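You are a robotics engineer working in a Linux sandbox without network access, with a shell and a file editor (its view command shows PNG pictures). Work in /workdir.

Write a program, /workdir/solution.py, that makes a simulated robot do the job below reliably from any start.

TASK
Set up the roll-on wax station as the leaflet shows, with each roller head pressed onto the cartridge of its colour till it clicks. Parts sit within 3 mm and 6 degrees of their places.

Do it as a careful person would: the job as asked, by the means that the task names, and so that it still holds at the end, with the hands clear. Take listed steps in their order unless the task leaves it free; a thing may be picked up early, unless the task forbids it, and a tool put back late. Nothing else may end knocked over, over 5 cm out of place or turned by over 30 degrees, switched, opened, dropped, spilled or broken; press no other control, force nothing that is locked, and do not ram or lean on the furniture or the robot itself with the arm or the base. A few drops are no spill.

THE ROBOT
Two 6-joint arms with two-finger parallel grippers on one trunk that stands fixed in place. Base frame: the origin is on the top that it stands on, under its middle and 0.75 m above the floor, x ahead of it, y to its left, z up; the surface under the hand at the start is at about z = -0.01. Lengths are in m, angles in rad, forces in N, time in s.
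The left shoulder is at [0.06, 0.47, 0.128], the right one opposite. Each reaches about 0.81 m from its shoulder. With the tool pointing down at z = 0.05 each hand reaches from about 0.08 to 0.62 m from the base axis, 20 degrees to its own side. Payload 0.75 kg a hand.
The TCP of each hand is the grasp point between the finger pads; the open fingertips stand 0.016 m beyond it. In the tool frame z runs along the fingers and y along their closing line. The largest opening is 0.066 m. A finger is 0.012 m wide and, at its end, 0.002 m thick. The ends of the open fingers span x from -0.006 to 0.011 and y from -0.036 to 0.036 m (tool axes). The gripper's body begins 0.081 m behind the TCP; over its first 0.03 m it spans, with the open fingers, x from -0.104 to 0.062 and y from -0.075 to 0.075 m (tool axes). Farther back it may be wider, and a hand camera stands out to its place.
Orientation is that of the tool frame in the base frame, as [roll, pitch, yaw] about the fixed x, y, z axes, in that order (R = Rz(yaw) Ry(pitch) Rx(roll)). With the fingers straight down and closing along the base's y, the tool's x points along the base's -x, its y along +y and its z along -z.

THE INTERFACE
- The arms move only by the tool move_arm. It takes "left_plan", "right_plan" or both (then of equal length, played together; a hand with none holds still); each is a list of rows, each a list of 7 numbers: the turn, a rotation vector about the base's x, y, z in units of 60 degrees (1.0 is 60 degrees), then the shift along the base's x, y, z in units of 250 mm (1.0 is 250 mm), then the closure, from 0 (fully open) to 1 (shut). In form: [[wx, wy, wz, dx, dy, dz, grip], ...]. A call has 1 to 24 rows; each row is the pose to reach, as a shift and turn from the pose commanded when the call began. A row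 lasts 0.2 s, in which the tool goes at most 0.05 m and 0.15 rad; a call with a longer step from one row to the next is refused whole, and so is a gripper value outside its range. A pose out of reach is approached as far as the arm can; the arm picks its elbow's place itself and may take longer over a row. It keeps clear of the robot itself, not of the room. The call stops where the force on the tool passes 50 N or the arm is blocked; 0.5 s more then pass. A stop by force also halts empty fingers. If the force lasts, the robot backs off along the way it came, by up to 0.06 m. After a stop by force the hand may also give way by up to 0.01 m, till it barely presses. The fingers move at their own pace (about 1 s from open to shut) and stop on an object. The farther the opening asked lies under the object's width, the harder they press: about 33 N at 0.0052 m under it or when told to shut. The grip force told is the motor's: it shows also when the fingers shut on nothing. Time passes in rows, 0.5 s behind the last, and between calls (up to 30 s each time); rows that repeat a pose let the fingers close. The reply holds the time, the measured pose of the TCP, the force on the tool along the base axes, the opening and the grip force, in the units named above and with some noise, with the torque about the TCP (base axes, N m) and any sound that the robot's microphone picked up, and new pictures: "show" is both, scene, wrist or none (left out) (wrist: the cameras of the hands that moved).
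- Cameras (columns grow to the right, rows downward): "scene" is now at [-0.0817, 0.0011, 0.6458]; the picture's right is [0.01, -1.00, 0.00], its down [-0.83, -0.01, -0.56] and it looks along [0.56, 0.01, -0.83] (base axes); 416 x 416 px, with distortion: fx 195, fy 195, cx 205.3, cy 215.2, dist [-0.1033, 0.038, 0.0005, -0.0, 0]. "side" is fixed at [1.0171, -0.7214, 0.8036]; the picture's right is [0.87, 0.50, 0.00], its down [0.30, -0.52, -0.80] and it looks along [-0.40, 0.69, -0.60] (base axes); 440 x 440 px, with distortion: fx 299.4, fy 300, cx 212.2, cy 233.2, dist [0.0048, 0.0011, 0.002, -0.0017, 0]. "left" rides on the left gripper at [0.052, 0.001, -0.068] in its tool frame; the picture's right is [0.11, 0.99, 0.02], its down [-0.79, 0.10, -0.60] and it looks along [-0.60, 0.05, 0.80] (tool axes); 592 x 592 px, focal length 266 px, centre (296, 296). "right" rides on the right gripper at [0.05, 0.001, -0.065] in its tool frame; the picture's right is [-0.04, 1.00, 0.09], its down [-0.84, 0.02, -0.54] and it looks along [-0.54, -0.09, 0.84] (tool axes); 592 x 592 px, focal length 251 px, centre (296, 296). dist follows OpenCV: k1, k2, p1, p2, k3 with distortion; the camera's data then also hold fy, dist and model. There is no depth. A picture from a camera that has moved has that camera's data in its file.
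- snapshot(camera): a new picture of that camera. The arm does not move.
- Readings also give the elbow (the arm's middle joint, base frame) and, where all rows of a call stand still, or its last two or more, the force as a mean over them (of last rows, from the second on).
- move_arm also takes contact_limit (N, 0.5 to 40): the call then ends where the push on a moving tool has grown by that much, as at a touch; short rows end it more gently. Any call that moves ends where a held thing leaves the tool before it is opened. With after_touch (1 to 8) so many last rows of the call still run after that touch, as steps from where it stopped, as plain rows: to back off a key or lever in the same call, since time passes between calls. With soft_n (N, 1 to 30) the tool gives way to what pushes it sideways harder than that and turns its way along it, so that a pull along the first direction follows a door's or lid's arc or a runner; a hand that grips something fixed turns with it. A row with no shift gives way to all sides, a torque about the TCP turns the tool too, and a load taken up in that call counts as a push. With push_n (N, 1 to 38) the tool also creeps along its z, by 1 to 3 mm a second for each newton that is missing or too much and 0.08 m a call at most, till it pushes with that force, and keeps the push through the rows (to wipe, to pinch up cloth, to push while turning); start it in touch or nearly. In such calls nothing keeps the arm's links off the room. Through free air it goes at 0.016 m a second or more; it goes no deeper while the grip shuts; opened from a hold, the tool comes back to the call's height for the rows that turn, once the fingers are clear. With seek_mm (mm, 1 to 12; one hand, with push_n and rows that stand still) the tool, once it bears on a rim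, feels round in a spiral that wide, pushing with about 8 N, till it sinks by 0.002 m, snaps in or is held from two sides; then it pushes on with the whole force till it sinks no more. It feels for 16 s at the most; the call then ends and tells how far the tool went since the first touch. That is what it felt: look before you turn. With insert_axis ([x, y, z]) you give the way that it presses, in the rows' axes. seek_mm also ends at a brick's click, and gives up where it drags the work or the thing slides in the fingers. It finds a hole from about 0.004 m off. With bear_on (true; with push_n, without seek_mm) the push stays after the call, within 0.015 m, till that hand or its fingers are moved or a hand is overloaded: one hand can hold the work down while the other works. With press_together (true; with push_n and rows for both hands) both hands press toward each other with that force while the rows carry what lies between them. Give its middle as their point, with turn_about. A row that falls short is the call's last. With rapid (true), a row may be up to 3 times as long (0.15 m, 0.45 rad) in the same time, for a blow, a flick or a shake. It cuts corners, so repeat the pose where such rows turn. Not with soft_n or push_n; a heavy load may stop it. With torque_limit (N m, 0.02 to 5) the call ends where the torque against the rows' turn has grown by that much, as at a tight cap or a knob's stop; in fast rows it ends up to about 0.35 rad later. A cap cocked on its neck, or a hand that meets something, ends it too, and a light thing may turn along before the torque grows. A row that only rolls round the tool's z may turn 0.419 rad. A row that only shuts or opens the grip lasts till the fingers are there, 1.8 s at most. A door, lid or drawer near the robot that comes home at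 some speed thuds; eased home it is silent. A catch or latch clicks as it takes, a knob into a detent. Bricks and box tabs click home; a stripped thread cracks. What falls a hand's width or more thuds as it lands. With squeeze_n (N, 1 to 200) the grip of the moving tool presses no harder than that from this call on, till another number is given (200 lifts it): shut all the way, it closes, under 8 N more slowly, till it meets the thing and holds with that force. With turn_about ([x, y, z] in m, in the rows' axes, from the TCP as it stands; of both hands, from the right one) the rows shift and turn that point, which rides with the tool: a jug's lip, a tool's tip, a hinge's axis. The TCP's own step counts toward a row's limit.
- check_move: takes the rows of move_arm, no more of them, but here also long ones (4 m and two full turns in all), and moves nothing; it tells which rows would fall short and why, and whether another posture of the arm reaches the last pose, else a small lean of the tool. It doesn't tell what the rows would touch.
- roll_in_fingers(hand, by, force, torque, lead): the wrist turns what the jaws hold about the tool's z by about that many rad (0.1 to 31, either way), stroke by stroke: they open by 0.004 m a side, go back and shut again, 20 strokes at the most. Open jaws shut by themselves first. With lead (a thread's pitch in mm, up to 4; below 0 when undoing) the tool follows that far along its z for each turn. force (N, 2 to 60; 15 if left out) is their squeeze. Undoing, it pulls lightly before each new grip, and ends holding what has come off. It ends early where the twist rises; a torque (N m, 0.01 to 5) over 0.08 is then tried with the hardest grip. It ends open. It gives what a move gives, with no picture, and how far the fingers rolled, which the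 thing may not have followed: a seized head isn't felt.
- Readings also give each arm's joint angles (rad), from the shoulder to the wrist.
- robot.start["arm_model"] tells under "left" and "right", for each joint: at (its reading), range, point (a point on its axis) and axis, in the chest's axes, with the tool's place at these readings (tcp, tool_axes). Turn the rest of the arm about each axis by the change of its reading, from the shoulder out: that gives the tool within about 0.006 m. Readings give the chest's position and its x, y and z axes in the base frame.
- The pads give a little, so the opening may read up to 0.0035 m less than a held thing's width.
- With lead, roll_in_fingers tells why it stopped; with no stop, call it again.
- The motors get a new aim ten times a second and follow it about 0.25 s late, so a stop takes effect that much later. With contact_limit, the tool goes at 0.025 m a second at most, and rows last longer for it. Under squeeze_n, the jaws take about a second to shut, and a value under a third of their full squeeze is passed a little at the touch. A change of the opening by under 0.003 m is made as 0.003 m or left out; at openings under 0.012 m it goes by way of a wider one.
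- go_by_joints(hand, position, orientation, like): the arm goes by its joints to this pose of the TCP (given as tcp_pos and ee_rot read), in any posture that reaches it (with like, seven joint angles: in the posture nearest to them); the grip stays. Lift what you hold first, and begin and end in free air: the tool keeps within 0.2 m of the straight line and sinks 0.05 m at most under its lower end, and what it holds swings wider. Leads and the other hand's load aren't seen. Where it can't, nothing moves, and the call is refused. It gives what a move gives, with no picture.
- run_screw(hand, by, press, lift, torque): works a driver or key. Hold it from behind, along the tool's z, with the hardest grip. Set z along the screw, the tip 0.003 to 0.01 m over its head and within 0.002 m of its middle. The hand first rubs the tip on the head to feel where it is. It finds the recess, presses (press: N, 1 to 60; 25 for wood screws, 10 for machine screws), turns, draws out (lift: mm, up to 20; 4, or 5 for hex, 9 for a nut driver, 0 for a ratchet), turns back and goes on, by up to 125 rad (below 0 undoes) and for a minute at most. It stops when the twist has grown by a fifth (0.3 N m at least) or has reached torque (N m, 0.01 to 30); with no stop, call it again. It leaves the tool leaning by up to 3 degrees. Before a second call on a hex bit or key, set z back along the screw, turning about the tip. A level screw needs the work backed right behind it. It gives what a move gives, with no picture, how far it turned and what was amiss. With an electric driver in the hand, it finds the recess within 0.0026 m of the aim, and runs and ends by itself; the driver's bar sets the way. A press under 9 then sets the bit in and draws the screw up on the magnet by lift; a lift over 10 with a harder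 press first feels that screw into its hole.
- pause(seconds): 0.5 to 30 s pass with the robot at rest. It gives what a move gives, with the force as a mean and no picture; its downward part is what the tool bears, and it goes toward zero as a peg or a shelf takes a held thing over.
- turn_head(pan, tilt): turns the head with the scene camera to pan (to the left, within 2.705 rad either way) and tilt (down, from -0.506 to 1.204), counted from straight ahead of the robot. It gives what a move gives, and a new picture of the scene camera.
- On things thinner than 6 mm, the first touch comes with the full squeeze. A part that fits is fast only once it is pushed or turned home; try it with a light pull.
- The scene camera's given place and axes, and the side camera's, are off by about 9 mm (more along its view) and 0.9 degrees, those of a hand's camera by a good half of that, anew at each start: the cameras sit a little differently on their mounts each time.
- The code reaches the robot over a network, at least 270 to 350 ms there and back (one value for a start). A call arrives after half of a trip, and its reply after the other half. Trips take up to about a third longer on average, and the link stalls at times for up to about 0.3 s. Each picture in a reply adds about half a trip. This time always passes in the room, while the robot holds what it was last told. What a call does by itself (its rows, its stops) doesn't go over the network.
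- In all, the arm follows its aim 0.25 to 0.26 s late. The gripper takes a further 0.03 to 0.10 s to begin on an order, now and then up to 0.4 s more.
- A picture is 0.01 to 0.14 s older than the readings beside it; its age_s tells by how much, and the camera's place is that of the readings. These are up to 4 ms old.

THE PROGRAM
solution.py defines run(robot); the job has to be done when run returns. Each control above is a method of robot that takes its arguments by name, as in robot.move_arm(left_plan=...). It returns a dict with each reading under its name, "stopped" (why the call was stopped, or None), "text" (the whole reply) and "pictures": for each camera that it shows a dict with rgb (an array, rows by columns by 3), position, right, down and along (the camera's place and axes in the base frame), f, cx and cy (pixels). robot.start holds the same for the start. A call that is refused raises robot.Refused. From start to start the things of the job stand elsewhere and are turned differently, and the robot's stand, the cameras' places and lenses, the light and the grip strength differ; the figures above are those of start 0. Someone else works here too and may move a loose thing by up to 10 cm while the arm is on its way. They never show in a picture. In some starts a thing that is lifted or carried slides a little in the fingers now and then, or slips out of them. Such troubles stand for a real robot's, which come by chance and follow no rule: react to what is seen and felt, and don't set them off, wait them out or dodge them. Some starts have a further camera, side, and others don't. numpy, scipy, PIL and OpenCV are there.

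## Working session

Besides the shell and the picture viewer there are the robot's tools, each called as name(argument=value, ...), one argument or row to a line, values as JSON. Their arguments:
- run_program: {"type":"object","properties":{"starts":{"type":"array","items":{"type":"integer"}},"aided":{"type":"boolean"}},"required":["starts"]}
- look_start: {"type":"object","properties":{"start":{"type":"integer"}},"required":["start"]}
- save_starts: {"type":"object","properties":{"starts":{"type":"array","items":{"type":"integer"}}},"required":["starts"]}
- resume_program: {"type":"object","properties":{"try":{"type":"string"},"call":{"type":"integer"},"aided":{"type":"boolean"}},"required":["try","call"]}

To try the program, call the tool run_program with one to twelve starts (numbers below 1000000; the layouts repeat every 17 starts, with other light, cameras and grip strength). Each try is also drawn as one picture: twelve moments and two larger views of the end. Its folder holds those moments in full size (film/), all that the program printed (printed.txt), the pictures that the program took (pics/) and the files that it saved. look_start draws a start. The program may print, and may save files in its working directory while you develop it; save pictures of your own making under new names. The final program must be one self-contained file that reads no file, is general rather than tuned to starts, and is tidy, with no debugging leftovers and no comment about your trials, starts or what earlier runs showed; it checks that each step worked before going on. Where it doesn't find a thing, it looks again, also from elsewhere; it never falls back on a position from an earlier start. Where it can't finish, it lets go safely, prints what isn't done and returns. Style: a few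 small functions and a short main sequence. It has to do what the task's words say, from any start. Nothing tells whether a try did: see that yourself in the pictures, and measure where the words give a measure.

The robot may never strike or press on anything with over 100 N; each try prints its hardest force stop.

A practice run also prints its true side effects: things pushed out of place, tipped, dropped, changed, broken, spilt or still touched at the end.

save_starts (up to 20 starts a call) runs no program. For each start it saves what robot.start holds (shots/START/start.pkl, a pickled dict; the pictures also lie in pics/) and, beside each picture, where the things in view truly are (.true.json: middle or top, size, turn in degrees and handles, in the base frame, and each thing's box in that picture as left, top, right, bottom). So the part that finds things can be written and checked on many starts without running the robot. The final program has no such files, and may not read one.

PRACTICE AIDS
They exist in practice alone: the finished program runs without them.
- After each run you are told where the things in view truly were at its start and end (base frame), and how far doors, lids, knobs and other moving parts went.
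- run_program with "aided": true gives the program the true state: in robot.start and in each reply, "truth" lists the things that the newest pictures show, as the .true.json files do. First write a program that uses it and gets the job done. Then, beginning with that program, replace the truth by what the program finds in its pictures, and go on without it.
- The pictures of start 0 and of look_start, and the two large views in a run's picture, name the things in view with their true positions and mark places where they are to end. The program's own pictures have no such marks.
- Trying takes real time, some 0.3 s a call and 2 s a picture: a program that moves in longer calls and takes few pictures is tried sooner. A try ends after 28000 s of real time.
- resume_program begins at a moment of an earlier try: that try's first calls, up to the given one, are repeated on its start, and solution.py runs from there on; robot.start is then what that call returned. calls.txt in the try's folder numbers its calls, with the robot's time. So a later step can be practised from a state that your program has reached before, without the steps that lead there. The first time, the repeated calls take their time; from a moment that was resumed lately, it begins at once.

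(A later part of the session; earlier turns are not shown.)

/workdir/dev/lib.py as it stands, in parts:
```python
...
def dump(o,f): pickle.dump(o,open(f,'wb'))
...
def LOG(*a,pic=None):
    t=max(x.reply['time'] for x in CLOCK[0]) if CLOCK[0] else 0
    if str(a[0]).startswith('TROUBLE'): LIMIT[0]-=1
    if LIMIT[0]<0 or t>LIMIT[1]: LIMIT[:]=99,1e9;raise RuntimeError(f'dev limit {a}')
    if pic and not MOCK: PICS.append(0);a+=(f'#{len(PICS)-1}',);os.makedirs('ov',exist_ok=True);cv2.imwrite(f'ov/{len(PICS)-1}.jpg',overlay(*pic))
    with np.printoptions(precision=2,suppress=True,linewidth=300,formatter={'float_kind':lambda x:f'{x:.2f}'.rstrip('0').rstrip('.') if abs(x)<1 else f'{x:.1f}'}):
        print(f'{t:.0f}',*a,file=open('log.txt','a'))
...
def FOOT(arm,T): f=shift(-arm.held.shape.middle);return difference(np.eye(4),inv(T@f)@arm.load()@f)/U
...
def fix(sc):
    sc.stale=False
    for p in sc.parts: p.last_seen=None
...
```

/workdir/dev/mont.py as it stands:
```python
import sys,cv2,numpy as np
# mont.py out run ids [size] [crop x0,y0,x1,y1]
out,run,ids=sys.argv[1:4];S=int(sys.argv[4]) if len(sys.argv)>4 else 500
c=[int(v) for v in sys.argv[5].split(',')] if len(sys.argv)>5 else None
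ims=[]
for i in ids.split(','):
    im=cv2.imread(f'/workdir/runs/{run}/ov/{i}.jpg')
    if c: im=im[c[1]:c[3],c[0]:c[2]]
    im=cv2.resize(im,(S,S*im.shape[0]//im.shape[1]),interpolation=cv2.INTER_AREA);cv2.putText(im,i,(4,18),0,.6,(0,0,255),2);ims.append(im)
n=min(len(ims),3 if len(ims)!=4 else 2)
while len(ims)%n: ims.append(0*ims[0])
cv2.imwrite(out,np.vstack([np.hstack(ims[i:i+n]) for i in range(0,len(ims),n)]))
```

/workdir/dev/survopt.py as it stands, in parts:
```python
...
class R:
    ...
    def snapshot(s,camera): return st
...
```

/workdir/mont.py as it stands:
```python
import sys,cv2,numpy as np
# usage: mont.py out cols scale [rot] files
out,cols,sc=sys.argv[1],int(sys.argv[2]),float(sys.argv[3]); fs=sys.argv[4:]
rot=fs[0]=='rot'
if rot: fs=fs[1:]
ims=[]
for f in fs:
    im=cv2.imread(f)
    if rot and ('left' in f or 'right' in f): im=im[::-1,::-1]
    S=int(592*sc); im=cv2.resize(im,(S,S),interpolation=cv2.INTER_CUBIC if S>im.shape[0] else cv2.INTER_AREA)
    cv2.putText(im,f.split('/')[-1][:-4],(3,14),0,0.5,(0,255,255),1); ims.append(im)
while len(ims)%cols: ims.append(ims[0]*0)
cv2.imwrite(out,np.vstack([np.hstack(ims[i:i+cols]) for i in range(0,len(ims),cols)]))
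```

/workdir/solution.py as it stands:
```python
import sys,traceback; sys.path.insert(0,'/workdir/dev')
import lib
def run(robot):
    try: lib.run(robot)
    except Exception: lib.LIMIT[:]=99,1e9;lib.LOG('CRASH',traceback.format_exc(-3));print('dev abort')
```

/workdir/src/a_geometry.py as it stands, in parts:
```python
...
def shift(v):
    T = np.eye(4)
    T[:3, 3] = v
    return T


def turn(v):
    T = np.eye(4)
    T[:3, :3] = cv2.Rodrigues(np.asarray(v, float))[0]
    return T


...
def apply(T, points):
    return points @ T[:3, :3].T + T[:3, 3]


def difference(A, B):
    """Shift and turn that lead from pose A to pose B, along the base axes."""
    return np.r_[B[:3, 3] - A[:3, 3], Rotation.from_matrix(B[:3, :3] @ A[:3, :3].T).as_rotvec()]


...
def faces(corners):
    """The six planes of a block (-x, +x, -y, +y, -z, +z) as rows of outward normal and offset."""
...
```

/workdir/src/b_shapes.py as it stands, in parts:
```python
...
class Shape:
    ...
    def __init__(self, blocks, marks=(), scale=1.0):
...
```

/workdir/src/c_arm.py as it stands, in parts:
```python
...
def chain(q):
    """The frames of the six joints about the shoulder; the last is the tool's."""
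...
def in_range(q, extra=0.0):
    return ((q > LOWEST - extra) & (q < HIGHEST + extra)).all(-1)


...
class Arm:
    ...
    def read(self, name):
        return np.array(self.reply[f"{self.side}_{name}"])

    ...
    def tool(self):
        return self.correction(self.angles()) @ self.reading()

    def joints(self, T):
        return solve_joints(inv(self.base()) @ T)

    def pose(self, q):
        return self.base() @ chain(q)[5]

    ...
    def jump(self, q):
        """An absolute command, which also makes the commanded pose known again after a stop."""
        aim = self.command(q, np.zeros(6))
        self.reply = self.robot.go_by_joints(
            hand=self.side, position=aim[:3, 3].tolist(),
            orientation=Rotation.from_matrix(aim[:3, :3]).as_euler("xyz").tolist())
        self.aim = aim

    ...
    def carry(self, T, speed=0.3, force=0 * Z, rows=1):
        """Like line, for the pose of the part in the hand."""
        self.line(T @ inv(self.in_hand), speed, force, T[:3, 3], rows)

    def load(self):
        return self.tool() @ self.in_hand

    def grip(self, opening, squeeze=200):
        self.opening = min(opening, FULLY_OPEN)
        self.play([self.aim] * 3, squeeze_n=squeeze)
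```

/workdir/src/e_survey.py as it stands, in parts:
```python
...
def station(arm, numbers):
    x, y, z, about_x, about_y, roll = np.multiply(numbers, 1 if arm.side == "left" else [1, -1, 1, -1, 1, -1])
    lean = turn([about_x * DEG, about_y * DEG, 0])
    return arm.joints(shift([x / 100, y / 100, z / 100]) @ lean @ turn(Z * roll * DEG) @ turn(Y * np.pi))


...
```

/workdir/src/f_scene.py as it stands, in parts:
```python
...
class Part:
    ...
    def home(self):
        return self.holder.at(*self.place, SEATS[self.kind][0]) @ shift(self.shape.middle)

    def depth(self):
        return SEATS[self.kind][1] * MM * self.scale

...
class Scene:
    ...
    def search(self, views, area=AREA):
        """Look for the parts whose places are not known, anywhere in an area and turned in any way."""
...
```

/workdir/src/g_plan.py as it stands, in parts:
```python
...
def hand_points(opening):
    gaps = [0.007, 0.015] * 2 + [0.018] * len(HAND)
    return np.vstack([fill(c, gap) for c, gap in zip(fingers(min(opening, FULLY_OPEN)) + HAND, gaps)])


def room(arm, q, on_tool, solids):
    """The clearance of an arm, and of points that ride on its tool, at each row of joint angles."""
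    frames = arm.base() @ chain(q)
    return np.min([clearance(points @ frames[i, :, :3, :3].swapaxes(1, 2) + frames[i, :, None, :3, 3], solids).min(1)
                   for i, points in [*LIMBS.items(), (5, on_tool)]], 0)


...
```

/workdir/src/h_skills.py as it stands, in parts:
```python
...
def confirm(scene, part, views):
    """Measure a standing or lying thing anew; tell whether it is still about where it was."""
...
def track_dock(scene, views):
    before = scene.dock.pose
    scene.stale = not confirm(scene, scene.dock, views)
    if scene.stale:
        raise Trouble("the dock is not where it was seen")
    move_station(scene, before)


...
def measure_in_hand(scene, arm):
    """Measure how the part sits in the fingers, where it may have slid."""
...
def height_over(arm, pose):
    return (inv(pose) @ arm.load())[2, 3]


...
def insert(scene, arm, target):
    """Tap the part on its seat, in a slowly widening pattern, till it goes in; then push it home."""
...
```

View /tmp/m.png

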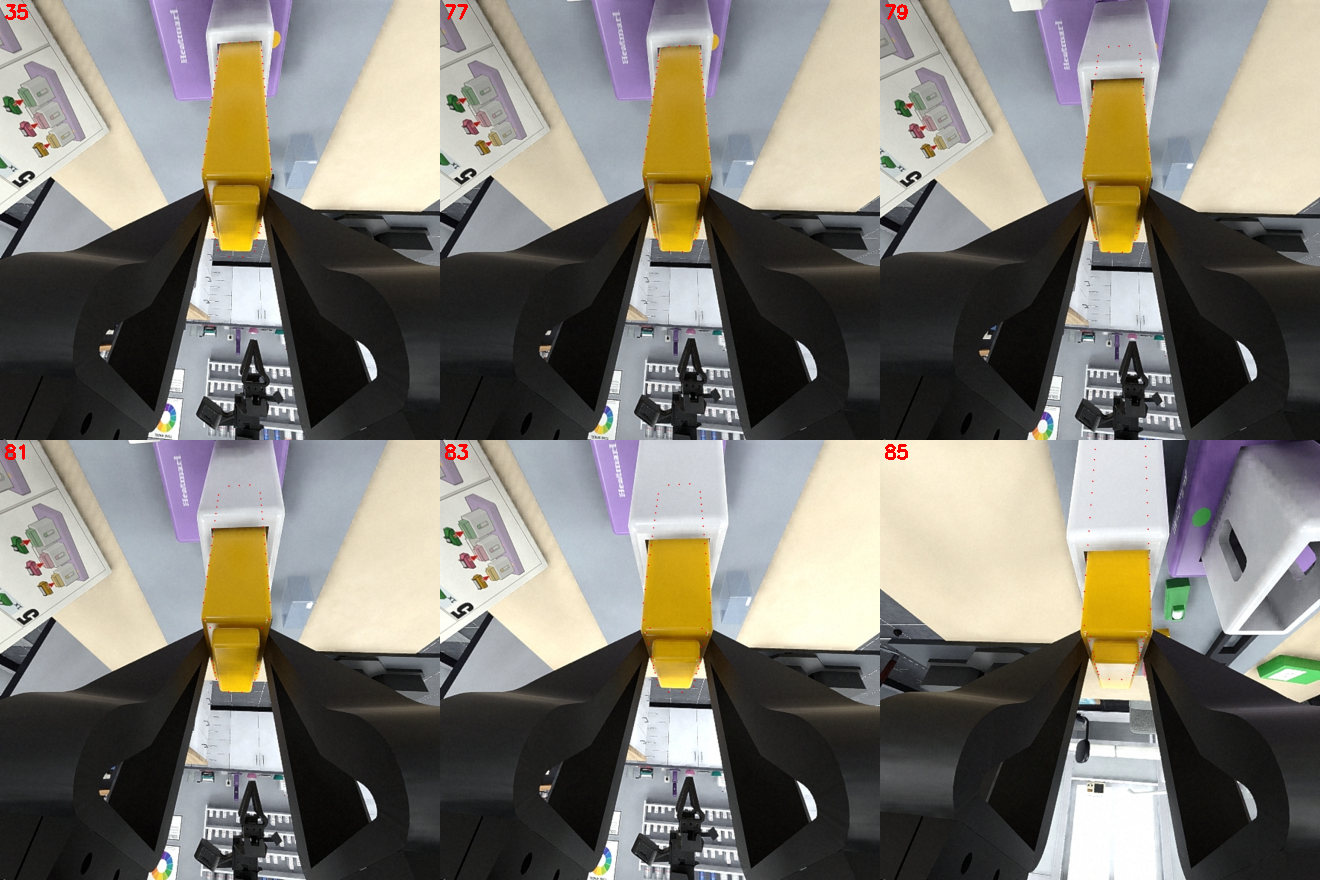

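```bash
cd /workdir; python3 dev/mont.py /tmp/a.png 013_start10 87,89,91 400 300,0,900,700;python3 dev/mont.py /tmp/b.png 013_start12 52,54,70 400 330,60,830,640; python3 -c "
import cv2,numpy as np
cv2.imwrite('/tmp/m.png',np.vstack([cv2.imread('/tmp/a.png'),cv2.imread('/tmp/b.png')]))"; grep "fit dock" runs/013_start12/log.txt | awk '$1>500&&$1<720' | cut -c1-100
```

```text
525   fit dock [0.18 -0.06 0.02 0.02 0 0.01] 0.90 0.90 [63 17] #40
553   fit dock [0.14 0.16 0.01 -0 0 0.07] 0.89 0.89 [42] #46
583   fit dock [0.15 0.33 -0.09 0.01 0.01 -0.17] 0.86 0.86 [43 28] #47
615   fit dock [-0.24 -0.24 0.11 0.04 -0.01 0.12] 0.84 0.84 [27] #53
623   fit dock [-0.15 -0.18 0.05 0.01 -0.01 -0.12] 0.83 0.83 [26] #55
632   fit dock [-0.04 -0.23 0.02 0.01 -0 -0.06] 0.82 0.82 [26] #57
640   fit dock [-0.08 0 -0.03 0 -0 0.06] 0.84 0.84 [26] #59
647   fit dock [-0.23 -0.05 0.03 0.01 -0 0.02] 0.81 0.81 [26] #61
657   fit dock [-0.03 -0.12 0.01 0 -0 -0.13] 0.84 0.84 [26] #63
664   fit dock [0.08 -0.14 -0.01 0 -0 -0.03] 0.81 0.81 [26] #65
671   fit dock [-0.01 -0.05 -0.03 -0.01 0 -0.03] 0.82 0.82 [26] #67
679   fit dock [0.1 -0.05 -0.02 -0.01 -0 0.01] 0.84 0.84 [26] #69
684   fit dock [-0.05 -0.07 -0.02 -0.01 -0 0.05] 0.80 0.80 [26] #71
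692   fit dock [-0.1 0.08 0.02 0.01 -0 0.03] 0.80 0.80 [24] #73
702   fit dock [0.11 0 0.01 0 -0 -0.12] 0.79 0.79 [27] #75
712   fit dock [-0.11 0.15 0.04 0.01 -0 0.05] 0.80 0.80 [28] #77
```

View /tmp/m.png

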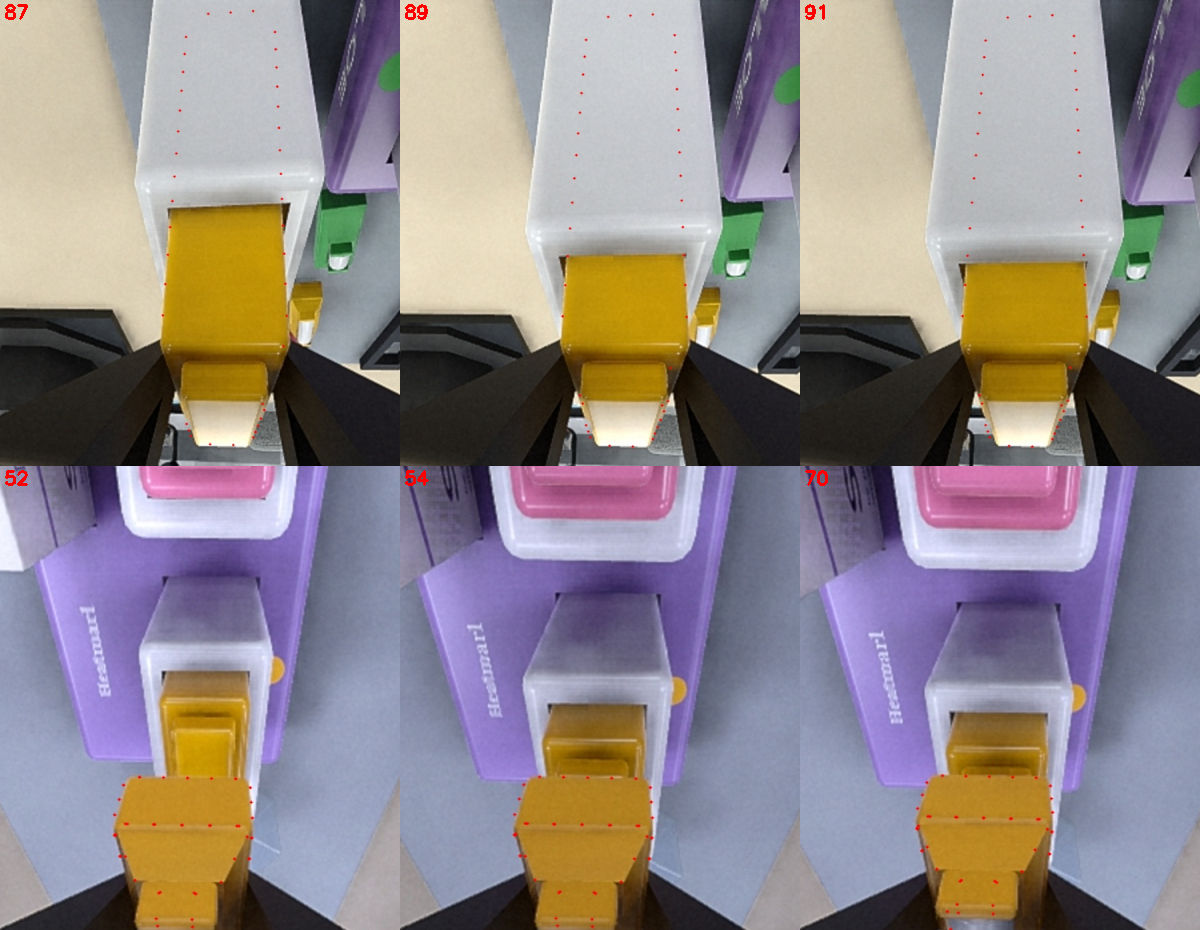

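```bash
cd /workdir; python3 -c "
import json,glob
for s in (9,10,11,12):
    d={}
    for f in glob.glob(f'shots/{s}/pics/*.true.json'):
        for t in json.load(open(f))['things']:
            if any(k in t['name'] for k in ('cartridge','warmer')): d[tuple(t['centre'])]=(t['name'][:6],[round(x*1000) for x in t['size']],t['tilt'])
    print(s,sorted(d.values()))
"; grep "TAP cart\|fit yellow" runs/013_start10/log.txt | awk '$1>480&&$1<640' | cut -c1-100 | sed 's/yellow cartridge//;s/cartridge//' | paste - - | cut -c1-170; sed -n 1,3p runs/013_start10/calls.txt | cut -c1-200; awk '$2>440 && $2<452' runs/013_start10/calls.txt | cut -c1-120| head
```

```text
9 [('aloe w', [48, 22, 102], 0), ('honey ', [48, 22, 102], 0), ('roll-o', [61, 35, 92], 0), ('roll-o', [61, 35, 92], 0), ('roll-o', [61, 35, 92], 0), ('rose w', [48, 22, 102], 0), ('wax wa', [253, 103, 37], 0)]
10 [('aloe w', [51, 24, 108], 90), ('honey ', [51, 24, 108], 0), ('roll-o', [65, 37, 99], 0), ('roll-o', [65, 37, 99], 0), ('roll-o', [65, 37, 99], 0), ('rose w', [51, 24, 108], 0), ('wax wa', [270, 110, 39], 0)]
11 [('aloe w', [49, 23, 104], 0), ('honey ', [49, 23, 104], 0), ('roll-o', [63, 36, 95], 0), ('roll-o', [63, 36, 95], 0), ('roll-o', [63, 36, 95], 90), ('rose w', [49, 23, 104], 38), ('wax wa', [260, 106, 38], 0)]
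12 [('aloe w', [52, 24, 110], 0), ('honey ', [52, 24, 110], 0), ('roll-o', [66, 38, 100], 0), ('roll-o', [66, 38, 100], 0), ('roll-o', [66, 38, 100], 13), ('rose w', [52, 24, 110], 0), ('wax wa', [273, 111, 40], 0)]
483 TAP  4 [-0.49 -0.09] [-0.81 0.4 -0.92 -0.07 -0.45 0.16] [2.3 5.5 0.7]	485   fit  [-0.08 -0.02 0.23 0.02 -0 0.04] 0.84 0.84 [33] #43
492 TAP  5 [0.51 -0.33] [0.07 -0.03 -1.3 -0.01 -0.2 -0.21] [3.6 5.8 3.3]	494   fit  [-0.08 -0.01 0.12 -0 -0.02 0.02] 0.82 0.82 [36] #45
501 TAP  6 [-0.18 0.68] [-0.28 0.87 -1.5 -0.09 -0.17 -0.04] [1.6 2.7 0.7]	503   fit  [-0.11 -0.02 -0.07 -0.02 0.03 0.02] 0.84 0.84 [36] #47
510 TAP  7 [-0.36 -0.69] [-0.56 -0.21 -1.4 -0.05 -0.24 -0.22] [3.6 5.5 3.0]	512   fit  [-0.01 -0.01 0.15 0.02 0.01 0.03] 0.84 0.84 [34] #49
520 TAP  8 [0.81 0.29] [0.35 0.18 -1.5 -0.16 -0.29 -0.17] [3.7 5.3 2.9]	521   fit  [0.03 0.01 0.15 0.01 0.02 0.04] 0.83 0.83 [35] #51
529 TAP  9 [-0.86 0.35] [-0.52 0.63 -1.7 -0.05 -0.15 -0.17] [2.8 5.8 2.0]	530   fit  [-0.1 -0.03 -0.02 0.04 -0.11 0.02] 0.83 0.83 [34] #53
538 TAP  10 [0.42 -0.9] [-0.07 -0.03 -1.6 0.04 -0.37 -0.19] [4.0 5.7 2.9]	539   fit  [-0.01 0.02 0.06 0.01 -0.01 0.01] 0.83 0.83 [34] #55
547 TAP  11 [0.31 1.0] [-0.08 0.07 -1.8 -0.33 -0.27 -0.21] [4.1 5.1 3.5]	548   fit  [-0.11 0 -0.12 0.02 0.04 0.03] 0.83 0.83 [36] #57
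556 TAP  12 [-0.96 -0.56] [-0.83 0.07 -1.6 0.04 -0.22 -0.09] [4.3 5.9 1.3]	557   fit  [-0.04 0.01 0.02 0.02 -0.08 0.01] 0.84 0.84 [36] #59
562 TAP  13 [1.1 -0.25] [0.32 -0.25 -1.6 -0.2 -0.3 -0.23] [2.9 3.6 -0.9]	564   fit  [-0.04 -0.02 -0.05 0.01 0.02 0.03] 0.83 0.83 [33] #61
569 TAP  14 [-0.7 0.99] [-0.56 0.95 -1.5 -0.19 -0.22 -0.17] [3.9 4.5 0.4]	570   fit  [-0.04 0 -0.05 -0 -0.05 0.01] 0.83 0.83 [36] #63
578 TAP  15 [-0.16 -1.3] [-0.47 -0.25 -1.4 -0.05 -0.27 0.09] [2.0 4.0 0.3]	580   fit  [0.05 0.01 0.1 0.01 -0.02 -0] 0.84 0.84 [34] #65
587 TAP  16 [1.0 0.84] [0.29 -0.08 -1.5 -0.34 -0.35 -0.14] [4.4 4.5 4.0]	589   fit  [0.02 -0.04 -0 -0.03 -0.01 0.03] 0.83 0.83 [36] #67
596 TAP  17 [-1.4 0.06] [-0.83 0.18 -1.5 -0.29 -0.41 -0.15] [4.4 5.4 0.9]	598   fit  [-0.01 0.04 0.02 0.01 -0.06 -0.02] 0.83 0.83 [34] #69
602 TAP  18 [0.99 -0.99] [0.72 0.01 -1.7 -0.18 -0.23 -0.15] [2.5 5.4 1.5]	603   fit  [0.01 0.01 0.02 0.01 -0.04 -0.01] 0.84 0.84 [37] #71
611 TAP  19 [-0.07 1.4] [-0.59 1.1 -1.5 -0.33 -0.28 -0.11] [5.2 5.3 1.5]	612   fit  [0.01 0.01 0.03 0.03 -0.13 -0.02] 0.83 0.83 [36] #73
620 TAP  20 [-0.95 -1.1] [-0.88 0.18 -1.6 -0.01 -0.39 -0.1] [3.7 6.6 3.6]	621   fit  [0.02 0.03 0.03 0.03 -0.09 0.01] 0.83 0.83 [33] #75
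629 TAP  21 [1.5 0.2] [0.4 -0.02 -1.7 -0.25 -0.2 -0.05] [2.4 5.1 2.1]	630   fit  [1.5 0.09 2.3 -0.07 -0.88 -0.16] 0.79 0.79 [34] #77
638 TAP  22 [-1.3 0.89] [-0.44 1.4 -4.1 0.04 -0.14 -0.06] [4.0 8.0 1.5]	
1 2.0 s go_by_joints
2 4.2 s go_by_joints
3 7.8 s move_arm
201 440.9 s move_arm
202 441.2 s snapshot
203 443.5 s move_arm
204 444.7 s move_arm
205 445.9 s move_arm
206 447.1 s move_arm
207 449.4 s move_arm
208 450.8 s move_arm
209 451.1 s snapshot
```

```bash
cd /workdir; awk '$2>612 && $2<618' runs/013_start12/calls.txt; cat > dev/exp_tight.py <<'E'
import sys,traceback; sys.path.insert(0,'/workdir/dev')
import lib
from lib import *
def TR(arm,keys):
    r=arm.robot.snapshot(camera=arm.side)
    LOG('  truth',[(t['name'][:9],[round(x*1000) for x in t['centre']],t['yaw'],t['tilt']) for t in r.get('truth',[]) if 'centre' in t and (norm(np.array(t['centre'][:2])-arm.load()[:2,3])<0.03 or 'dock' in t['name'] or 'wax wa' in t['name'])])
def go(robot):
    s=int(os.getcwd().split('start')[1].split('_')[0]);sc=load(f'/workdir/runs/013_start{s}/scene.pkl');CLOCK[0]=sc.arms;fix(sc)
    for a in sc.arms: e,m=a.errors,a.mounts;a.__init__(robot,a.side);a.errors=e;a.mounts=m
    arm=sc.arms[1];P={p.name:p for p in sc.parts}
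    w,c,h=P['warmer'],P['yellow cartridge'],P['yellow head']
    w.holder,w.place=sc.dock,BAYS[0];c.holder,c.place=w,(0,0);h.holder,h.place=c,(0,0)
    part=c if s==10 else h
    for p in sc.parts:
        if p.kind in('warmer','carton','cartridge'): p.pose=None
    for p in [w]+[c]*(s!=10): p.pose,p.fitted=p.home(),True
    part.pose=None;arm.opening=0;arm.held=part;arm.width=float(arm.read('grip_width'))
    arm.in_hand=inv(arm.tool())@part.home()@shift(Z*(part.depth()+0.028))
    arm.jump(arm.joints(arm.tool()))
    for i in range(3): v=measure_in_hand(sc,arm);track_dock(sc,[v])
    for p in [w]+[c]*(s!=10): T=p.pose;confirm(sc,p,[v]);confirm(sc,p,[v]);p.pose=T
    mouth=part.home()@shift(Z*part.depth())
    tap(arm,mouth);LOG('TAP',FOOT(arm,mouth),arm.read('wrist_force'));TR(arm,0)
    force=0
    for i in range(16):
        z=height_over(arm,mouth)
        arm.carry(mouth@shift(Z*max(z-(0.008 if z<-0.004 else 0.002),-part.depth())),0.1,force=-Z*force,rows=3)
        LOG('push',force,FOOT(arm,mouth),arm.read('wrist_force'))
        if i%4==3: TR(arm,0)
        if z-height_over(arm,mouth)<0.002: force+=5
        if arm.clicked or force>40: break
    z=height_over(arm,mouth);arm.carry(mouth@shift(Z*z),rows=6);LOG('eased',FOOT(arm,mouth),arm.read('wrist_force'));measure_in_hand(sc,arm);TR(arm,0)
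    arm.grip(arm.width+0.012);TR(arm,0)
def run(robot):
    try: go(robot)
    except Exception: lib.LOG('CRASH',traceback.format_exc(-3))
E
cp dev/exp_tight.py solution.py
```

```text
277 613.5 s move_arm
278 614.7 s move_arm
279 615.1 s snapshot
280 617.5 s move_arm
```

resume_program(
  try="013_start10",
  call=201,
  aided=true,
)

```text
start 10: the program ran to its end; ended at 476 s after 28 calls; force stops 0; side effects: none; picture: runs/014_start10/film.png
truly, at the start (base frame, m): wax strip carton middle [0.301, 0.286, 0.047], turned 92.0 degrees; roll-on warmer middle [0.36, 0.343, 0.047], turned 129.0 degrees; honey wax cartridge middle [0.393, -0.44, 0.052], turned -103.0 degrees; roller cover middle [0.339, 0.189, 0.026], turned 145.0 degrees; roll-on warmer middle [0.496, 0.36, 0.047], turned 94.0 degrees; rose wax cartridge middle [0.475, -0.108, 0.052], turned 157.0 degrees; roller cover middle [0.26, 0.181, 0.026], turned -88.0 degrees; roll-on warmer middle [0.478, 0.06, 0.047], turned 68.0 degrees; aloe wax cartridge middle [0.603, -0.415, 0.002], turned 77.0 degrees; roller cover middle [0.197, -0.061, 0.022], turned -43.0 degrees; wide roller head middle [0.344, -0.33, 0.014], turned -81.0 degrees; medium roller head middle [0.338, -0.405, 0.014], turned -84.0 degrees; narrow roller head middle [0.344, -0.242, 0.014], turned -80.0 degrees; wax warmer dock middle [0.371, -0.052, 0.018], turned -88.0 degrees; wax kit board middle [0.371, -0.052, 0.001], turned -88.0 degrees; wax station leaflet middle [0.645, -0.058, 0.123], turned -89.0 degrees
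truly, at the end (base frame, m): wax strip carton middle [0.406, -0.051, 0.063], turned -88.0 degrees; roll-on warmer middle [0.352, 0.032, 0.063], turned -89.0 degrees; honey wax cartridge middle [0.351, 0.03, 0.146], turned -89.0 degrees; roller cover middle [0.339, 0.189, 0.026], turned 145.0 degrees; roll-on warmer middle [0.355, -0.053, 0.063], turned 92.0 degrees; rose wax cartridge middle [0.475, -0.108, 0.052], turned 157.0 degrees; roller cover middle [0.26, 0.181, 0.026], turned -88.0 degrees; roll-on warmer middle [0.358, -0.138, 0.063], turned 92.0 degrees; aloe wax cartridge middle [0.603, -0.415, 0.002], turned 77.0 degrees; roller cover middle [0.197, -0.061, 0.022], turned -43.0 degrees; wide roller head middle [0.344, -0.331, 0.014], turned -81.0 degrees; medium roller head middle [0.338, -0.405, 0.014], turned -84.0 degrees; narrow roller head middle [0.344, -0.242, 0.014], turned -80.0 degrees; wax warmer dock middle [0.371, -0.052, 0.018], turned -88.0 degrees; wax kit board middle [0.371, -0.052, 0.001], turned -88.0 degrees; wax station leaflet middle [0.645, -0.058, 0.123], turned -89.0 degrees
```

```bash
cd /workdir; ls -d runs/014*; cut -c1-260 runs/014*/log.txt
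```

```text
runs/014_start10
442   fit yellow cartridge [1.9 0.27 6.2 -0.24 0.86 -0.17] 0.70 0.79 [43] #0
442   fit dock [0.05 -0.14 0.02 0 0 -0.03] 0.84 0.84 [14] #1
442   fit yellow cartridge [0.02 0.05 -0.08 -0.02 0.09 -0.07] 0.87 0.87 [42] #2
442   fit dock [0.03 -0.09 0.03 0.01 -0 0.01] 0.82 0.82 [14] #3
442   fit yellow cartridge [-0.01 0.05 -0.01 0.03 0.02 -0.06] 0.86 0.86 [42] #4
442   fit dock [0.04 -0.06 0.03 0.01 -0 0.02] 0.84 0.84 [14] #5
442   fit warmer [0.69 0.42 0.07 -0.02 0.02 0.17] 0.89 0.89 [19] #6
442   fit warmer [0.08 0.12 0.04 -0.01 0 -0.02] 0.90 0.90 [19] #7
452 TAP [0.33 -0.35 -3.9 0.09 0.16 0.09] [4.8 5.5 3.0]
452   truth [('roll-on w', [352, 31, 63], -88.0, 1), ('honey wax', [352, 30, 163], -89.0, 0), ('wax warme', [371, -52, 18], -88.0, 0)]
454 push 0 [0.47 -0.37 -3.9 0.09 0.16 0.09] [2.8 4.9 0.7]
455 push 5 [-0.16 0.07 -4.5 0.23 0.46 -0.02] [2.9 4.3 11.7]
457 push 10 [-0.36 0.17 -4.7 0.42 0.69 0.03] [-1.4 -1.4 14.7]
458 push 15 [-0.27 -0.09 -4.8 0.41 0.7 0.15] [3.6 6.4 22.9]
458   truth [('roll-on w', [353, 32, 63], -88.0, 0), ('honey wax', [352, 30, 162], -89.0, 1), ('wax warme', [371, -52, 18], -88.0, 0)]
460 push 20 [0.32 -0.83 -5.7 0.29 0.58 0.38] [2.8 4.3 23.6]
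462 push 25 [3.8 -2.7 -11.0 -0.07 -0.28 0.8] [1.9 2.7 23.9]
464 push 25 [4.0 -3.0 -12.6 0.08 -0.1 0.64] [5.9 8.3 23.0]
465 push 30 [6.0 -3.8 -20.6 -0.32 -0.9 0.7] [4.5 5.7 29.8]
465   truth [('roll-on w', [352, 31, 63], -88.0, 0), ('honey wax', [351, 28, 147], -88.0, 4), ('wax warme', [371, -52, 18], -88.0, 0)]
467 push 30 [6.1 -3.9 -21.3 -0.07 -0.6 0.67] [6.4 8.7 31.0]
469 push 35 [5.8 -4.1 -21.8 -0.08 -0.49 0.8] [4.3 6.6 36.8]
471 push 40 [5.8 -4.5 -21.8 -0.08 -0.49 0.81] [3.9 5.8 38.1]
473 eased [4.0 -1.9 -16.1 0.27 -0.21 0.08] [-2.7 -4.7 -4.3]
473   fit yellow cartridge [0.16 -0.32 -0.28 0.7 -4.3 -0.61] 0.72 0.77 [38] #8
473   truth [('roll-on w', [352, 32, 68], -89.0, 0), ('honey wax', [351, 30, 151], -89.0, 4), ('wax warme', [371, -52, 18], -88.0, 0)]
476   truth [('roll-on w', [352, 32, 63], -89.0, 0), ('honey wax', [351, 30, 146], -89.0, 3), ('wax warme', [371, -52, 18], -88.0, 0)]
```

```bash
cd /workdir; python3 - <<'E'
s=open('dev/exp_tight.py').read()
i=s.index("    mouth=part.home()");j=s.index("def run(robot)")
s=s[:i]+'''    for bay in (BAYS[1],BAYS[2],BAYS[0]):
        w.place=bay;w.pose=w.home()
        arm.carry(part.home()@shift(Z*(part.depth()+0.02)))
        for i in range(1): v=measure_in_hand(sc,arm);confirm(sc,w,[v]);confirm(sc,w,[v])
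        mouth=part.home()@shift(Z*part.depth())
        for k in range(3):
            z=tap(arm,mouth);LOG('TAP',FOOT(arm,mouth),arm.read('wrist_force'))
            if z>0.003: break
        for d,force in ((.008,0),(.010,3),(.014,3)):
            arm.carry(mouth@shift(-Z*d),0.05,force=-Z*force,rows=3);LOG('push',d,force,FOOT(arm,mouth),arm.read('wrist_force'))
        TR(arm,0)
        arm.carry(mouth@shift(Z*0.02));TR(arm,0)
'''+s[j:]
open('solution.py','w').write(s)
E
```

```text
(no output)
```

resume_program(
  try="013_start10",
  call=201,
  aided=true,
)

```text
start 10: the program ran to its end; ended at 540 s after 66 calls; force stops 0; side effects: wax honey is still touched; picture: runs/015_start10/film.png
truly, at the start (base frame, m): wax strip carton middle [0.301, 0.286, 0.047], turned 92.0 degrees; roll-on warmer middle [0.36, 0.343, 0.047], turned 129.0 degrees; honey wax cartridge middle [0.393, -0.44, 0.052], turned -103.0 degrees; roller cover middle [0.339, 0.189, 0.026], turned 145.0 degrees; roll-on warmer middle [0.496, 0.36, 0.047], turned 94.0 degrees; rose wax cartridge middle [0.475, -0.108, 0.052], turned 157.0 degrees; roller cover middle [0.26, 0.181, 0.026], turned -88.0 degrees; roll-on warmer middle [0.478, 0.06, 0.047], turned 68.0 degrees; aloe wax cartridge middle [0.603, -0.415, 0.002], turned 77.0 degrees; roller cover middle [0.197, -0.061, 0.022], turned -43.0 degrees; wide roller head middle [0.344, -0.33, 0.014], turned -81.0 degrees; medium roller head middle [0.338, -0.405, 0.014], turned -84.0 degrees; narrow roller head middle [0.344, -0.242, 0.014], turned -80.0 degrees; wax warmer dock middle [0.371, -0.052, 0.018], turned -88.0 degrees; wax kit board middle [0.371, -0.052, 0.001], turned -88.0 degrees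; wax station leaflet middle [0.645, -0.058, 0.123], turned -89.0 degrees
truly, at the end (base frame, m): wax strip carton middle [0.406, -0.051, 0.063], turned -88.0 degrees; roll-on warmer middle [0.353, 0.033, 0.063], turned -88.0 degrees; honey wax cartridge middle [0.352, 0.01, 0.182], turned -88.0 degrees; roller cover middle [0.339, 0.189, 0.026], turned 145.0 degrees; roll-on warmer middle [0.353, -0.051, 0.105], turned 93.0 degrees; rose wax cartridge middle [0.475, -0.108, 0.052], turned 157.0 degrees; roller cover middle [0.26, 0.181, 0.026], turned -88.0 degrees; roll-on warmer middle [0.358, -0.138, 0.064], turned 93.0 degrees; aloe wax cartridge middle [0.603, -0.415, 0.002], turned 77.0 degrees; roller cover middle [0.197, -0.061, 0.022], turned -43.0 degrees; wide roller head middle [0.344, -0.33, 0.014], turned -81.0 degrees; medium roller head middle [0.339, -0.405, 0.014], turned -84.0 degrees; narrow roller head middle [0.344, -0.242, 0.014], turned -80.0 degrees; wax warmer dock middle [0.371, -0.052, 0.018], turned -88.0 degrees; wax kit board middle [0.371, -0.052, 0.001], turned -88.0 degrees; wax station leaflet middle [0.645, -0.058, 0.123], turned -89.0 degrees
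```

```bash
cd /workdir; tail -n +9 runs/015*/log.txt | grep -v "fit yellow" | cut -c1-130
```

```text
447   fit warmer [0.2 0.32 0.05 -0.02 0.01 0.05] 0.91 0.91 [20] #9
447   fit warmer [0.02 0.07 0.03 -0 -0 -0.01] 0.91 0.91 [20] #10
455 TAP [-0.02 0.2 -1.7 0.23 0.43 0.28] [1.8 1.5 4.2]
461 TAP [-0.16 0.47 -1.8 0.15 0.42 0.04] [0.6 -1.0 6.7]
467 TAP [-0.88 0.37 -1.7 0.11 0.29 0.05] [0.9 -0.8 7.1]
469 push 0.008 0 [-0.88 0.46 -1.7 0.11 0.29 0.06] [-1.3 -2.0 7.2]
470 push 0.01 3 [-0.62 0.48 -1.9 0.25 0.71 -0.11] [-1.6 -1.9 13.2]
472 push 0.014 3 [-1.5 0.84 -2.0 0.48 1.1 -0.16] [-1.9 -3.2 14.2]
472   truth [('honey wax', [355, -53, 162], -88.0, 1), ('roll-on w', [356, -52, 63], 92.0, 0), ('wax warme', [371, -52, 18], -88.0
474   truth [('honey wax', [354, -55, 191], -88.0, 0), ('roll-on w', [355, -55, 91], 92.0, 0), ('wax warme', [371, -52, 18], -88.0
478   fit warmer [0.75 0.01 0.07 -0 0.03 -0.25] 0.85 0.85 [16] #12
478   fit warmer [0.13 0 0.04 -0 0 -0.2] 0.87 0.87 [16] #13
487 TAP [-2.6 -0.6 -2.5 -0.16 0.58 -0.4] [1.1 1.1 6.2]
494 TAP [-1.5 -1.2 -2.7 -0.19 0.48 0.07] [-0.4 2.0 3.8]
501 TAP [-1.5 -0.01 -2.7 0.13 0.38 0.07] [-0.2 0.7 3.6]
503 push 0.008 0 [-1.6 0.78 -3.4 0.09 0.62 -0.17] [-0.4 0.3 6.3]
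504 push 0.01 3 [-0.88 1.4 -5.0 -0 0.68 -0.49] [-0.9 0.1 8.2]
506 push 0.014 3 [0.36 2.2 -6.5 -0.01 0.76 -0.75] [1.6 -1.0 11.7]
506   truth [('honey wax', [360, -121, 166], -90.0, 43), ('roll-on w', [359, -140, 65], 92.0, 4), ('wax warme', [371, -52, 18], -8
508   truth [('honey wax', [361, -126, 185], -90.0, 42), ('roll-on w', [358, -138, 63], 92.0, 0), ('wax warme', [371, -52, 18], -8
514   fit warmer [-0 -0.04 -0.01 -0 -0 -0.25] 0.73 0.73 [21] #15
514   fit warmer [0 -0.03 -0.01 0 -0 -0.16] 0.73 0.73 [21] #16
525 TAP [0.25 5.4 1.1 0.8 0.72 -0.11] [1.6 -2.0 7.5]
532 TAP [-1.1 -0.06 -9.2 -0.12 0 -0.22] [0.5 1.2 0.2]
534 push 0.008 0 [-0.85 -0.12 -10.4 -0.07 -0.02 0] [-0.1 -1.1 2.6]
536 push 0.01 3 [-0.82 -0.11 -10.7 -0.15 0.11 0] [0.6 -1.4 8.7]
537 push 0.014 3 [-1.4 -0 -10.6 -0.24 0.38 0.06] [0 -3.7 11.3]
537   truth [('roll-on w', [353, 35, 65], -88.0, 4), ('honey wax', [353, 9, 163], -88.0, 38), ('wax warme', [371, -52, 18], -88.0,
540   truth [('roll-on w', [353, 33, 63], -88.0, 0), ('honey wax', [352, 10, 182], -88.0, 38), ('wax warme', [371, -52, 18], -88.0
```

```bash
cd /workdir; python3 -c "
import json,glob
for s in range(20):
    d={}
    for f in glob.glob(f'shots/{s}/pics/*.true.json'):
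        for t in json.load(open(f))['things']:
            if t.get('tilt',0)>2 and 'leaf' not in t['name']: d[tuple(t['centre'])]=(t['name'][:8],t['tilt'],t['centre'][:2],t['yaw'])
    print(s,*sorted(d.values()))
"; cat > solution.py <<'E'
import sys,traceback; sys.path.insert(0,'/workdir/dev')
from lib import *
def run(robot):
    arms=[Arm(robot,s) for s in SHOULDERS];CLOCK[0]=arms
    for a in arms: a.jump(station(a,PARK))
    s=int(os.getcwd().split('start')[1].split('_')[0]);arm=arms[s%2];sg=1-2*(s%2);g=np.random.default_rng(s);out=[]
    while len(out)<350:
        p=g.uniform([0.05,0.25,0.0],[0.33,0.65,0.25]) if g.random()<.7 else g.uniform([0.05,-0.1,0.0],[0.3,0.25,0.3]);p[1]*=sg
        T=shift(p)@turn([*g.normal(0,.45,2),0])@turn(Z*g.uniform(-np.pi,np.pi))@turn(Y*np.pi);q=arm.joints(T)
        if not in_range(q): continue
        gap=room(arm,q[None],hand_points(0.066),np.float32([faces(c) for c in ROBOT]))[0]
        if not -0.01<gap<0.049 and g.random()>0.1: continue
        qs=np.linspace(arm.goal,q,7)[1:]
        rows=[[*np.roll(difference(arm.aim,P),3)/np.repeat([60*DEG,.25],3),0] for P in arm.pose(qs)]
        try: t=robot.check_move(**{arm.side+'_plan':np.array(rows).tolist()})['text']
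        except robot.Refused as e: t='REFUSED '+str(e)
        out.append((arm.side,q,gap,t))
    dump(out,'self.pkl')
E
```

```text
0 ('aloe wax', 90, [0.632, -0.398], 81.0) ('roller c', 13, [0.197, 0.351], 127.0) ('wide rol', 109, [0.329, -0.439], -172.0)
1 ('aloe wax', 90, [0.598, -0.335], -58.0)
2 ('medium r', 109, [0.237, -0.495], 158.0)
3
4 ('roller c', 90, [0.14, -0.106], 123.0)
5 ('aloe wax', 90, [0.552, -0.471], -88.0) ('medium r', 109, [0.207, -0.52], 86.0)
6 ('wide rol', 109, [0.264, -0.491], -8.0)
7
8 ('roll-on ', 9, [0.418, 0.406], -110.0) ('roll-on ', 90, [0.54, 0.271], -117.0) ('wide rol', 86, [0.334, -0.455], -177.0)
9 ('wide rol', 109, [0.213, -0.454], 102.0)
10 ('aloe wax', 90, [0.603, -0.415], 77.0) ('roller c', 8, [0.197, -0.061], -43.0)
11 ('medium r', 109, [0.213, -0.457], -139.0) ('roll-on ', 90, [0.61, 0.314], -95.0) ('rose wax', 38, [0.523, -0.139], 84.0)
12 ('medium r', 90, [0.283, -0.47], -105.0) ('roll-on ', 13, [0.523, 0.303], -50.0) ('roller c', 9, [0.303, 0.407], 48.0)
13 ('wide rol', 109, [0.25, -0.432], -19.0)
14 ('honey wa', 90, [0.369, -0.471], 143.0)
15 ('medium r', 109, [0.238, -0.495], -17.0) ('roller c', 10, [0.182, 0.028], 154.0)
16 ('honey wa', 90, [0.579, -0.272], 7.0) ('medium r', 109, [0.309, -0.464], -14.0)
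17 ('aloe wax', 90, [0.628, -0.396], 90.0) ('roller c', 13, [0.197, 0.351], 127.0) ('wide rol', 109, [0.329, -0.439], -172.0)
18 ('aloe wax', 90, [0.603, -0.337], -72.0)
19 ('medium r', 109, [0.237, -0.495], 158.0)
```

run_program(
  starts=[0,1],
)

```text
start 0: the program ran to its end; ended at 132 s after 352 calls; force stops 0; side effects: none; picture: runs/016_start0/film.png
truly, at the start (base frame, m): wax strip carton middle [0.298, 0.307, 0.045], turned 95.0 degrees; roll-on warmer middle [0.398, 0.446, 0.038], turned 159.0 degrees; honey wax cartridge middle [0.521, -0.344, 0.05], turned 42.0 degrees; roller cover middle [0.347, 0.213, 0.024], turned 130.0 degrees; roll-on warmer middle [0.493, 0.251, 0.045], turned -163.0 degrees; rose wax cartridge middle [0.474, 0.105, 0.05], turned -60.0 degrees; roller cover middle [0.197, 0.351, 0.022], turned 127.0 degrees; roll-on warmer middle [0.482, 0.03, 0.045], turned 54.0 degrees; aloe wax cartridge middle [0.632, -0.398, 0.002], turned 81.0 degrees; roller cover middle [0.285, -0.002, 0.024], turned 7.0 degrees; wide roller head middle [0.329, -0.439, 0.001], turned -172.0 degrees; medium roller head middle [0.361, -0.357, 0.014], turned 95.0 degrees; narrow roller head middle [0.369, -0.194, 0.014], turned 78.0 degrees; wax warmer dock middle [0.381, -0.014, 0.017], turned -85.0 degrees; wax kit board middle [0.381, -0.014, 0.001], turned -85.0 degrees
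truly, at the end (base frame, m): wax strip carton middle [0.298, 0.307, 0.045], turned 95.0 degrees; roll-on warmer middle [0.398, 0.446, 0.038], turned 159.0 degrees; honey wax cartridge middle [0.521, -0.344, 0.05], turned 42.0 degrees; roller cover middle [0.347, 0.213, 0.024], turned 130.0 degrees; roll-on warmer middle [0.493, 0.251, 0.045], turned -163.0 degrees; rose wax cartridge middle [0.474, 0.105, 0.05], turned -60.0 degrees; roller cover middle [0.197, 0.351, 0.022], turned 127.0 degrees; roll-on warmer middle [0.482, 0.03, 0.045], turned 54.0 degrees; aloe wax cartridge middle [0.632, -0.398, 0.002], turned 81.0 degrees; roller cover middle [0.285, -0.002, 0.024], turned 7.0 degrees; wide roller head middle [0.329, -0.439, 0.001], turned -172.0 degrees; medium roller head middle [0.361, -0.357, 0.014], turned 95.0 degrees; narrow roller head middle [0.369, -0.194, 0.014], turned 78.0 degrees

start 1: the program ran to its end; ended at 129 s after 352 calls; force stops 0; side effects: none; picture: runs/016_start1/film.png
truly, at the start (base frame, m): wax strip carton middle [0.265, 0.322, 0.051], turned 95.0 degrees; roll-on warmer middle [0.448, 0.442, 0.044], turned 30.0 degrees; honey wax cartridge middle [0.481, -0.145, 0.056], turned 64.0 degrees; roller cover middle [0.308, 0.227, 0.03], turned 55.0 degrees; roll-on warmer middle [0.456, 0.341, 0.051], turned -30.0 degrees; rose wax cartridge middle [0.492, -0.293, 0.056], turned 21.0 degrees; roller cover middle [0.197, 0.383, 0.03], turned -100.0 degrees; roll-on warmer middle [0.423, 0.234, 0.051], turned -81.0 degrees; aloe wax cartridge middle [0.598, -0.335, 0.007], turned -58.0 degrees; roller cover middle [0.256, -0.009, 0.03], turned 120.0 degrees; wide roller head middle [0.336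, -0.332, 0.019], turned 85.0 degrees; medium roller head middle [0.326, -0.268, 0.019], turned 95.0 degrees; narrow roller head middle [0.327, -0.191, 0.019], turned 99.0 degrees; wax warmer dock middle [0.351, -0.002, 0.023], turned -85.0 degrees; wax kit board middle [0.351, -0.002, 0.006], turned -85.0 degrees; wax station leaflet middle [0.62, 0.01, 0.128], turned -86.0 degrees
truly, at the end (base frame, m): wax strip carton middle [0.265, 0.322, 0.051], turned 95.0 degrees; roll-on warmer middle [0.448, 0.442, 0.044], turned 30.0 degrees; honey wax cartridge middle [0.481, -0.145, 0.056], turned 64.0 degrees; roller cover middle [0.308, 0.227, 0.03], turned 55.0 degrees; roll-on warmer middle [0.456, 0.341, 0.051], turned -30.0 degrees; rose wax cartridge middle [0.492, -0.293, 0.056], turned 21.0 degrees; roller cover middle [0.197, 0.383, 0.03], turned -100.0 degrees; roll-on warmer middle [0.423, 0.234, 0.051], turned -81.0 degrees; aloe wax cartridge middle [0.598, -0.335, 0.007], turned -58.0 degrees; roller cover middle [0.256, -0.009, 0.03], turned 120.0 degrees; wide roller head middle [0.336, -0.332, 0.019], turned 85.0 degrees; medium roller head middle [0.326, -0.268, 0.019], turned 95.0 degrees; narrow roller head middle [0.327, -0.191, 0.019], turned 99.0 degrees
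```

```bash
cd /workdir/dev; cat > t.py <<'E'
from lib import *
import collections,re
D=load('../runs/016_start0/self.pkl')+load('../runs/016_start1/self.pkl')
for t,n in collections.Counter(re.sub(r'[-\d.]+','#',d[3])[:230] for d in D).most_common(4): print(n,t)
rows=[]
for side,q,gap,t in D:
    bad=bool(re.search(r"[Rr]ow 6[^;\n]*body",t));other='ow 6' in t
    T=shift(SHOULDERS[side])@chain(q)[5];P=apply(T,hand_points(.066))
    rows.append((bad,other,gap,abs(T[1,3])>.25,T,side))
for near in (1,0):
    print('base' if near else 'trunk')
    for lo in np.arange(-0.02,0.051,0.01): 
        r=[x for x in rows if x[3]==near and lo<=x[2]<lo+.01];print(f' {lo:.2f}',len(r),sum(x[0] for x in r),sum(x[1] for x in r),end=';')
E
python3 t.py
```

```text
528 every row is in reach
25 left hand would fall short: row # (row #: the arm would meet the robot's body; short by # m and # rad; no clear posture reaches the last pose from here; it does with the tool turned by [#, #, #] rad about the base axes)
25 right hand would fall short: row # (row #: joint # at its end (# is at the shoulder); short by # m and # rad; another posture of the arm reaches the last pose)
21 left hand would fall short: row # (row #: joint # at its end (# is at the shoulder); short by # m and # rad; another posture of the arm reaches the last pose)
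base
 -0.02 1 1 1; -0.01 54 25 27; 0.00 59 25 28; 0.01 69 14 20; 0.02 87 6 14; 0.03 101 1 7; 0.04 80 0 7; 0.05 67 0 2;trunk
 -0.02 1 0 0; -0.01 19 0 1; 0.00 29 0 5; 0.01 21 0 1; 0.02 22 0 1; 0.03 20 0 1; 0.04 24 0 3; 0.05 35 0 4;
```

```bash
cd /workdir/dev; cat > t.py <<'E'
from lib import *
import collections,re
D=load('../runs/016_start0/self.pkl')+load('../runs/016_start1/self.pkl')
c=collections.Counter();ex=[]
for side,q,gap,t in D:
    m=re.search(r"short: rows? ([\d, to]+)\(row (\d): ([^;(]*)",t)
    if m: c[m.group(1).strip(),m.group(3)]+=1
    if m and 'joint' in t and '6' in m.group(1): ex.append((m.group(3)[:8],q))
print(c.most_common(12))
for e in ex[:6]: print(*e)
D=[d for d in D if 'every' in d[3] or re.search(r"row 6: the arm would meet",d[3])]
bad=np.array(['body' in d[3] for d in D]);T=np.array([chain(d[1])[5] for d in D]);print(len(D),bad.sum())
def feat(p):
    a,b,x0,h,xb=p;P=T[:,None,:3,3]+T[:,None,:3,2]*np.linspace(a,b,12)[:,None]+T[:,None,:3,0]*x0
    return np.sqrt((P[...,0]-xb)**2+P[...,1]**2+np.maximum(P[...,2]+.128-h,0)**2).min(1)
g=np.random.default_rng(0);best=(999,)
for i in range(12000):
    p=g.uniform([-.2,-.1,-.03,0,-.02],[-.03,.02,.03,.2,.03]) if i<4000 else best[1]+g.normal(0,.004,5);f=feat(p);e=(f[~bad]<f[bad].max()).sum()
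    if e<=best[0]: best=(e,p,f[bad].max())
print(best[0],best[1]/MM,best[2]/MM)
P=np.array([apply(t,hand_points(.066)) for t in T])
for h in (0.02,.04,.06,.08,.1,.13):
    f=np.sqrt(P[...,0]**2+P[...,1]**2+np.maximum(P[...,2]+.128-h,0)**2).min(1);print(h,f[bad].max().round(3),(f[~bad]<f[bad].max()).sum(),end='; ')
E
python3 t.py
```

```text
[(('6', "the arm would meet the robot's body"), 74), (('6', 'joint 6 at its end '), 52), (('5, 6', 'joint 6 at its end '), 36), (('5, 6', "the arm would meet the robot's body"), 8), (('6', 'the arm is stretched'), 1), (('4, 5, 6', 'joint 6 at its end '), 1)]
joint 6  [ 1.13 -0.96  2.66 -0.22  1.41 -2.56]
joint 6  [ 1.3  -0.27  2.71 -0.62  0.81 -2.49]
joint 6  [-1.14  0.15  1.63 -0.69  1.7   2.65]
joint 6  [-0.86 -0.23  2.74  0.88  0.96  2.52]
joint 6  [-1.55 -1.2   2.48  0.07  1.37  2.76]
joint 6  [-1.34  0.11  2.26 -0.07  0.75  2.67]
602 74
316 [-263.88 -186.3   172.79   53.03   30.23] 378.5251950071885
0.02 0.413 477; 0.04 0.409 481; 0.06 0.406 483; 0.08 0.403 485; 0.1 0.402 491; 0.13 0.402 494; 
```

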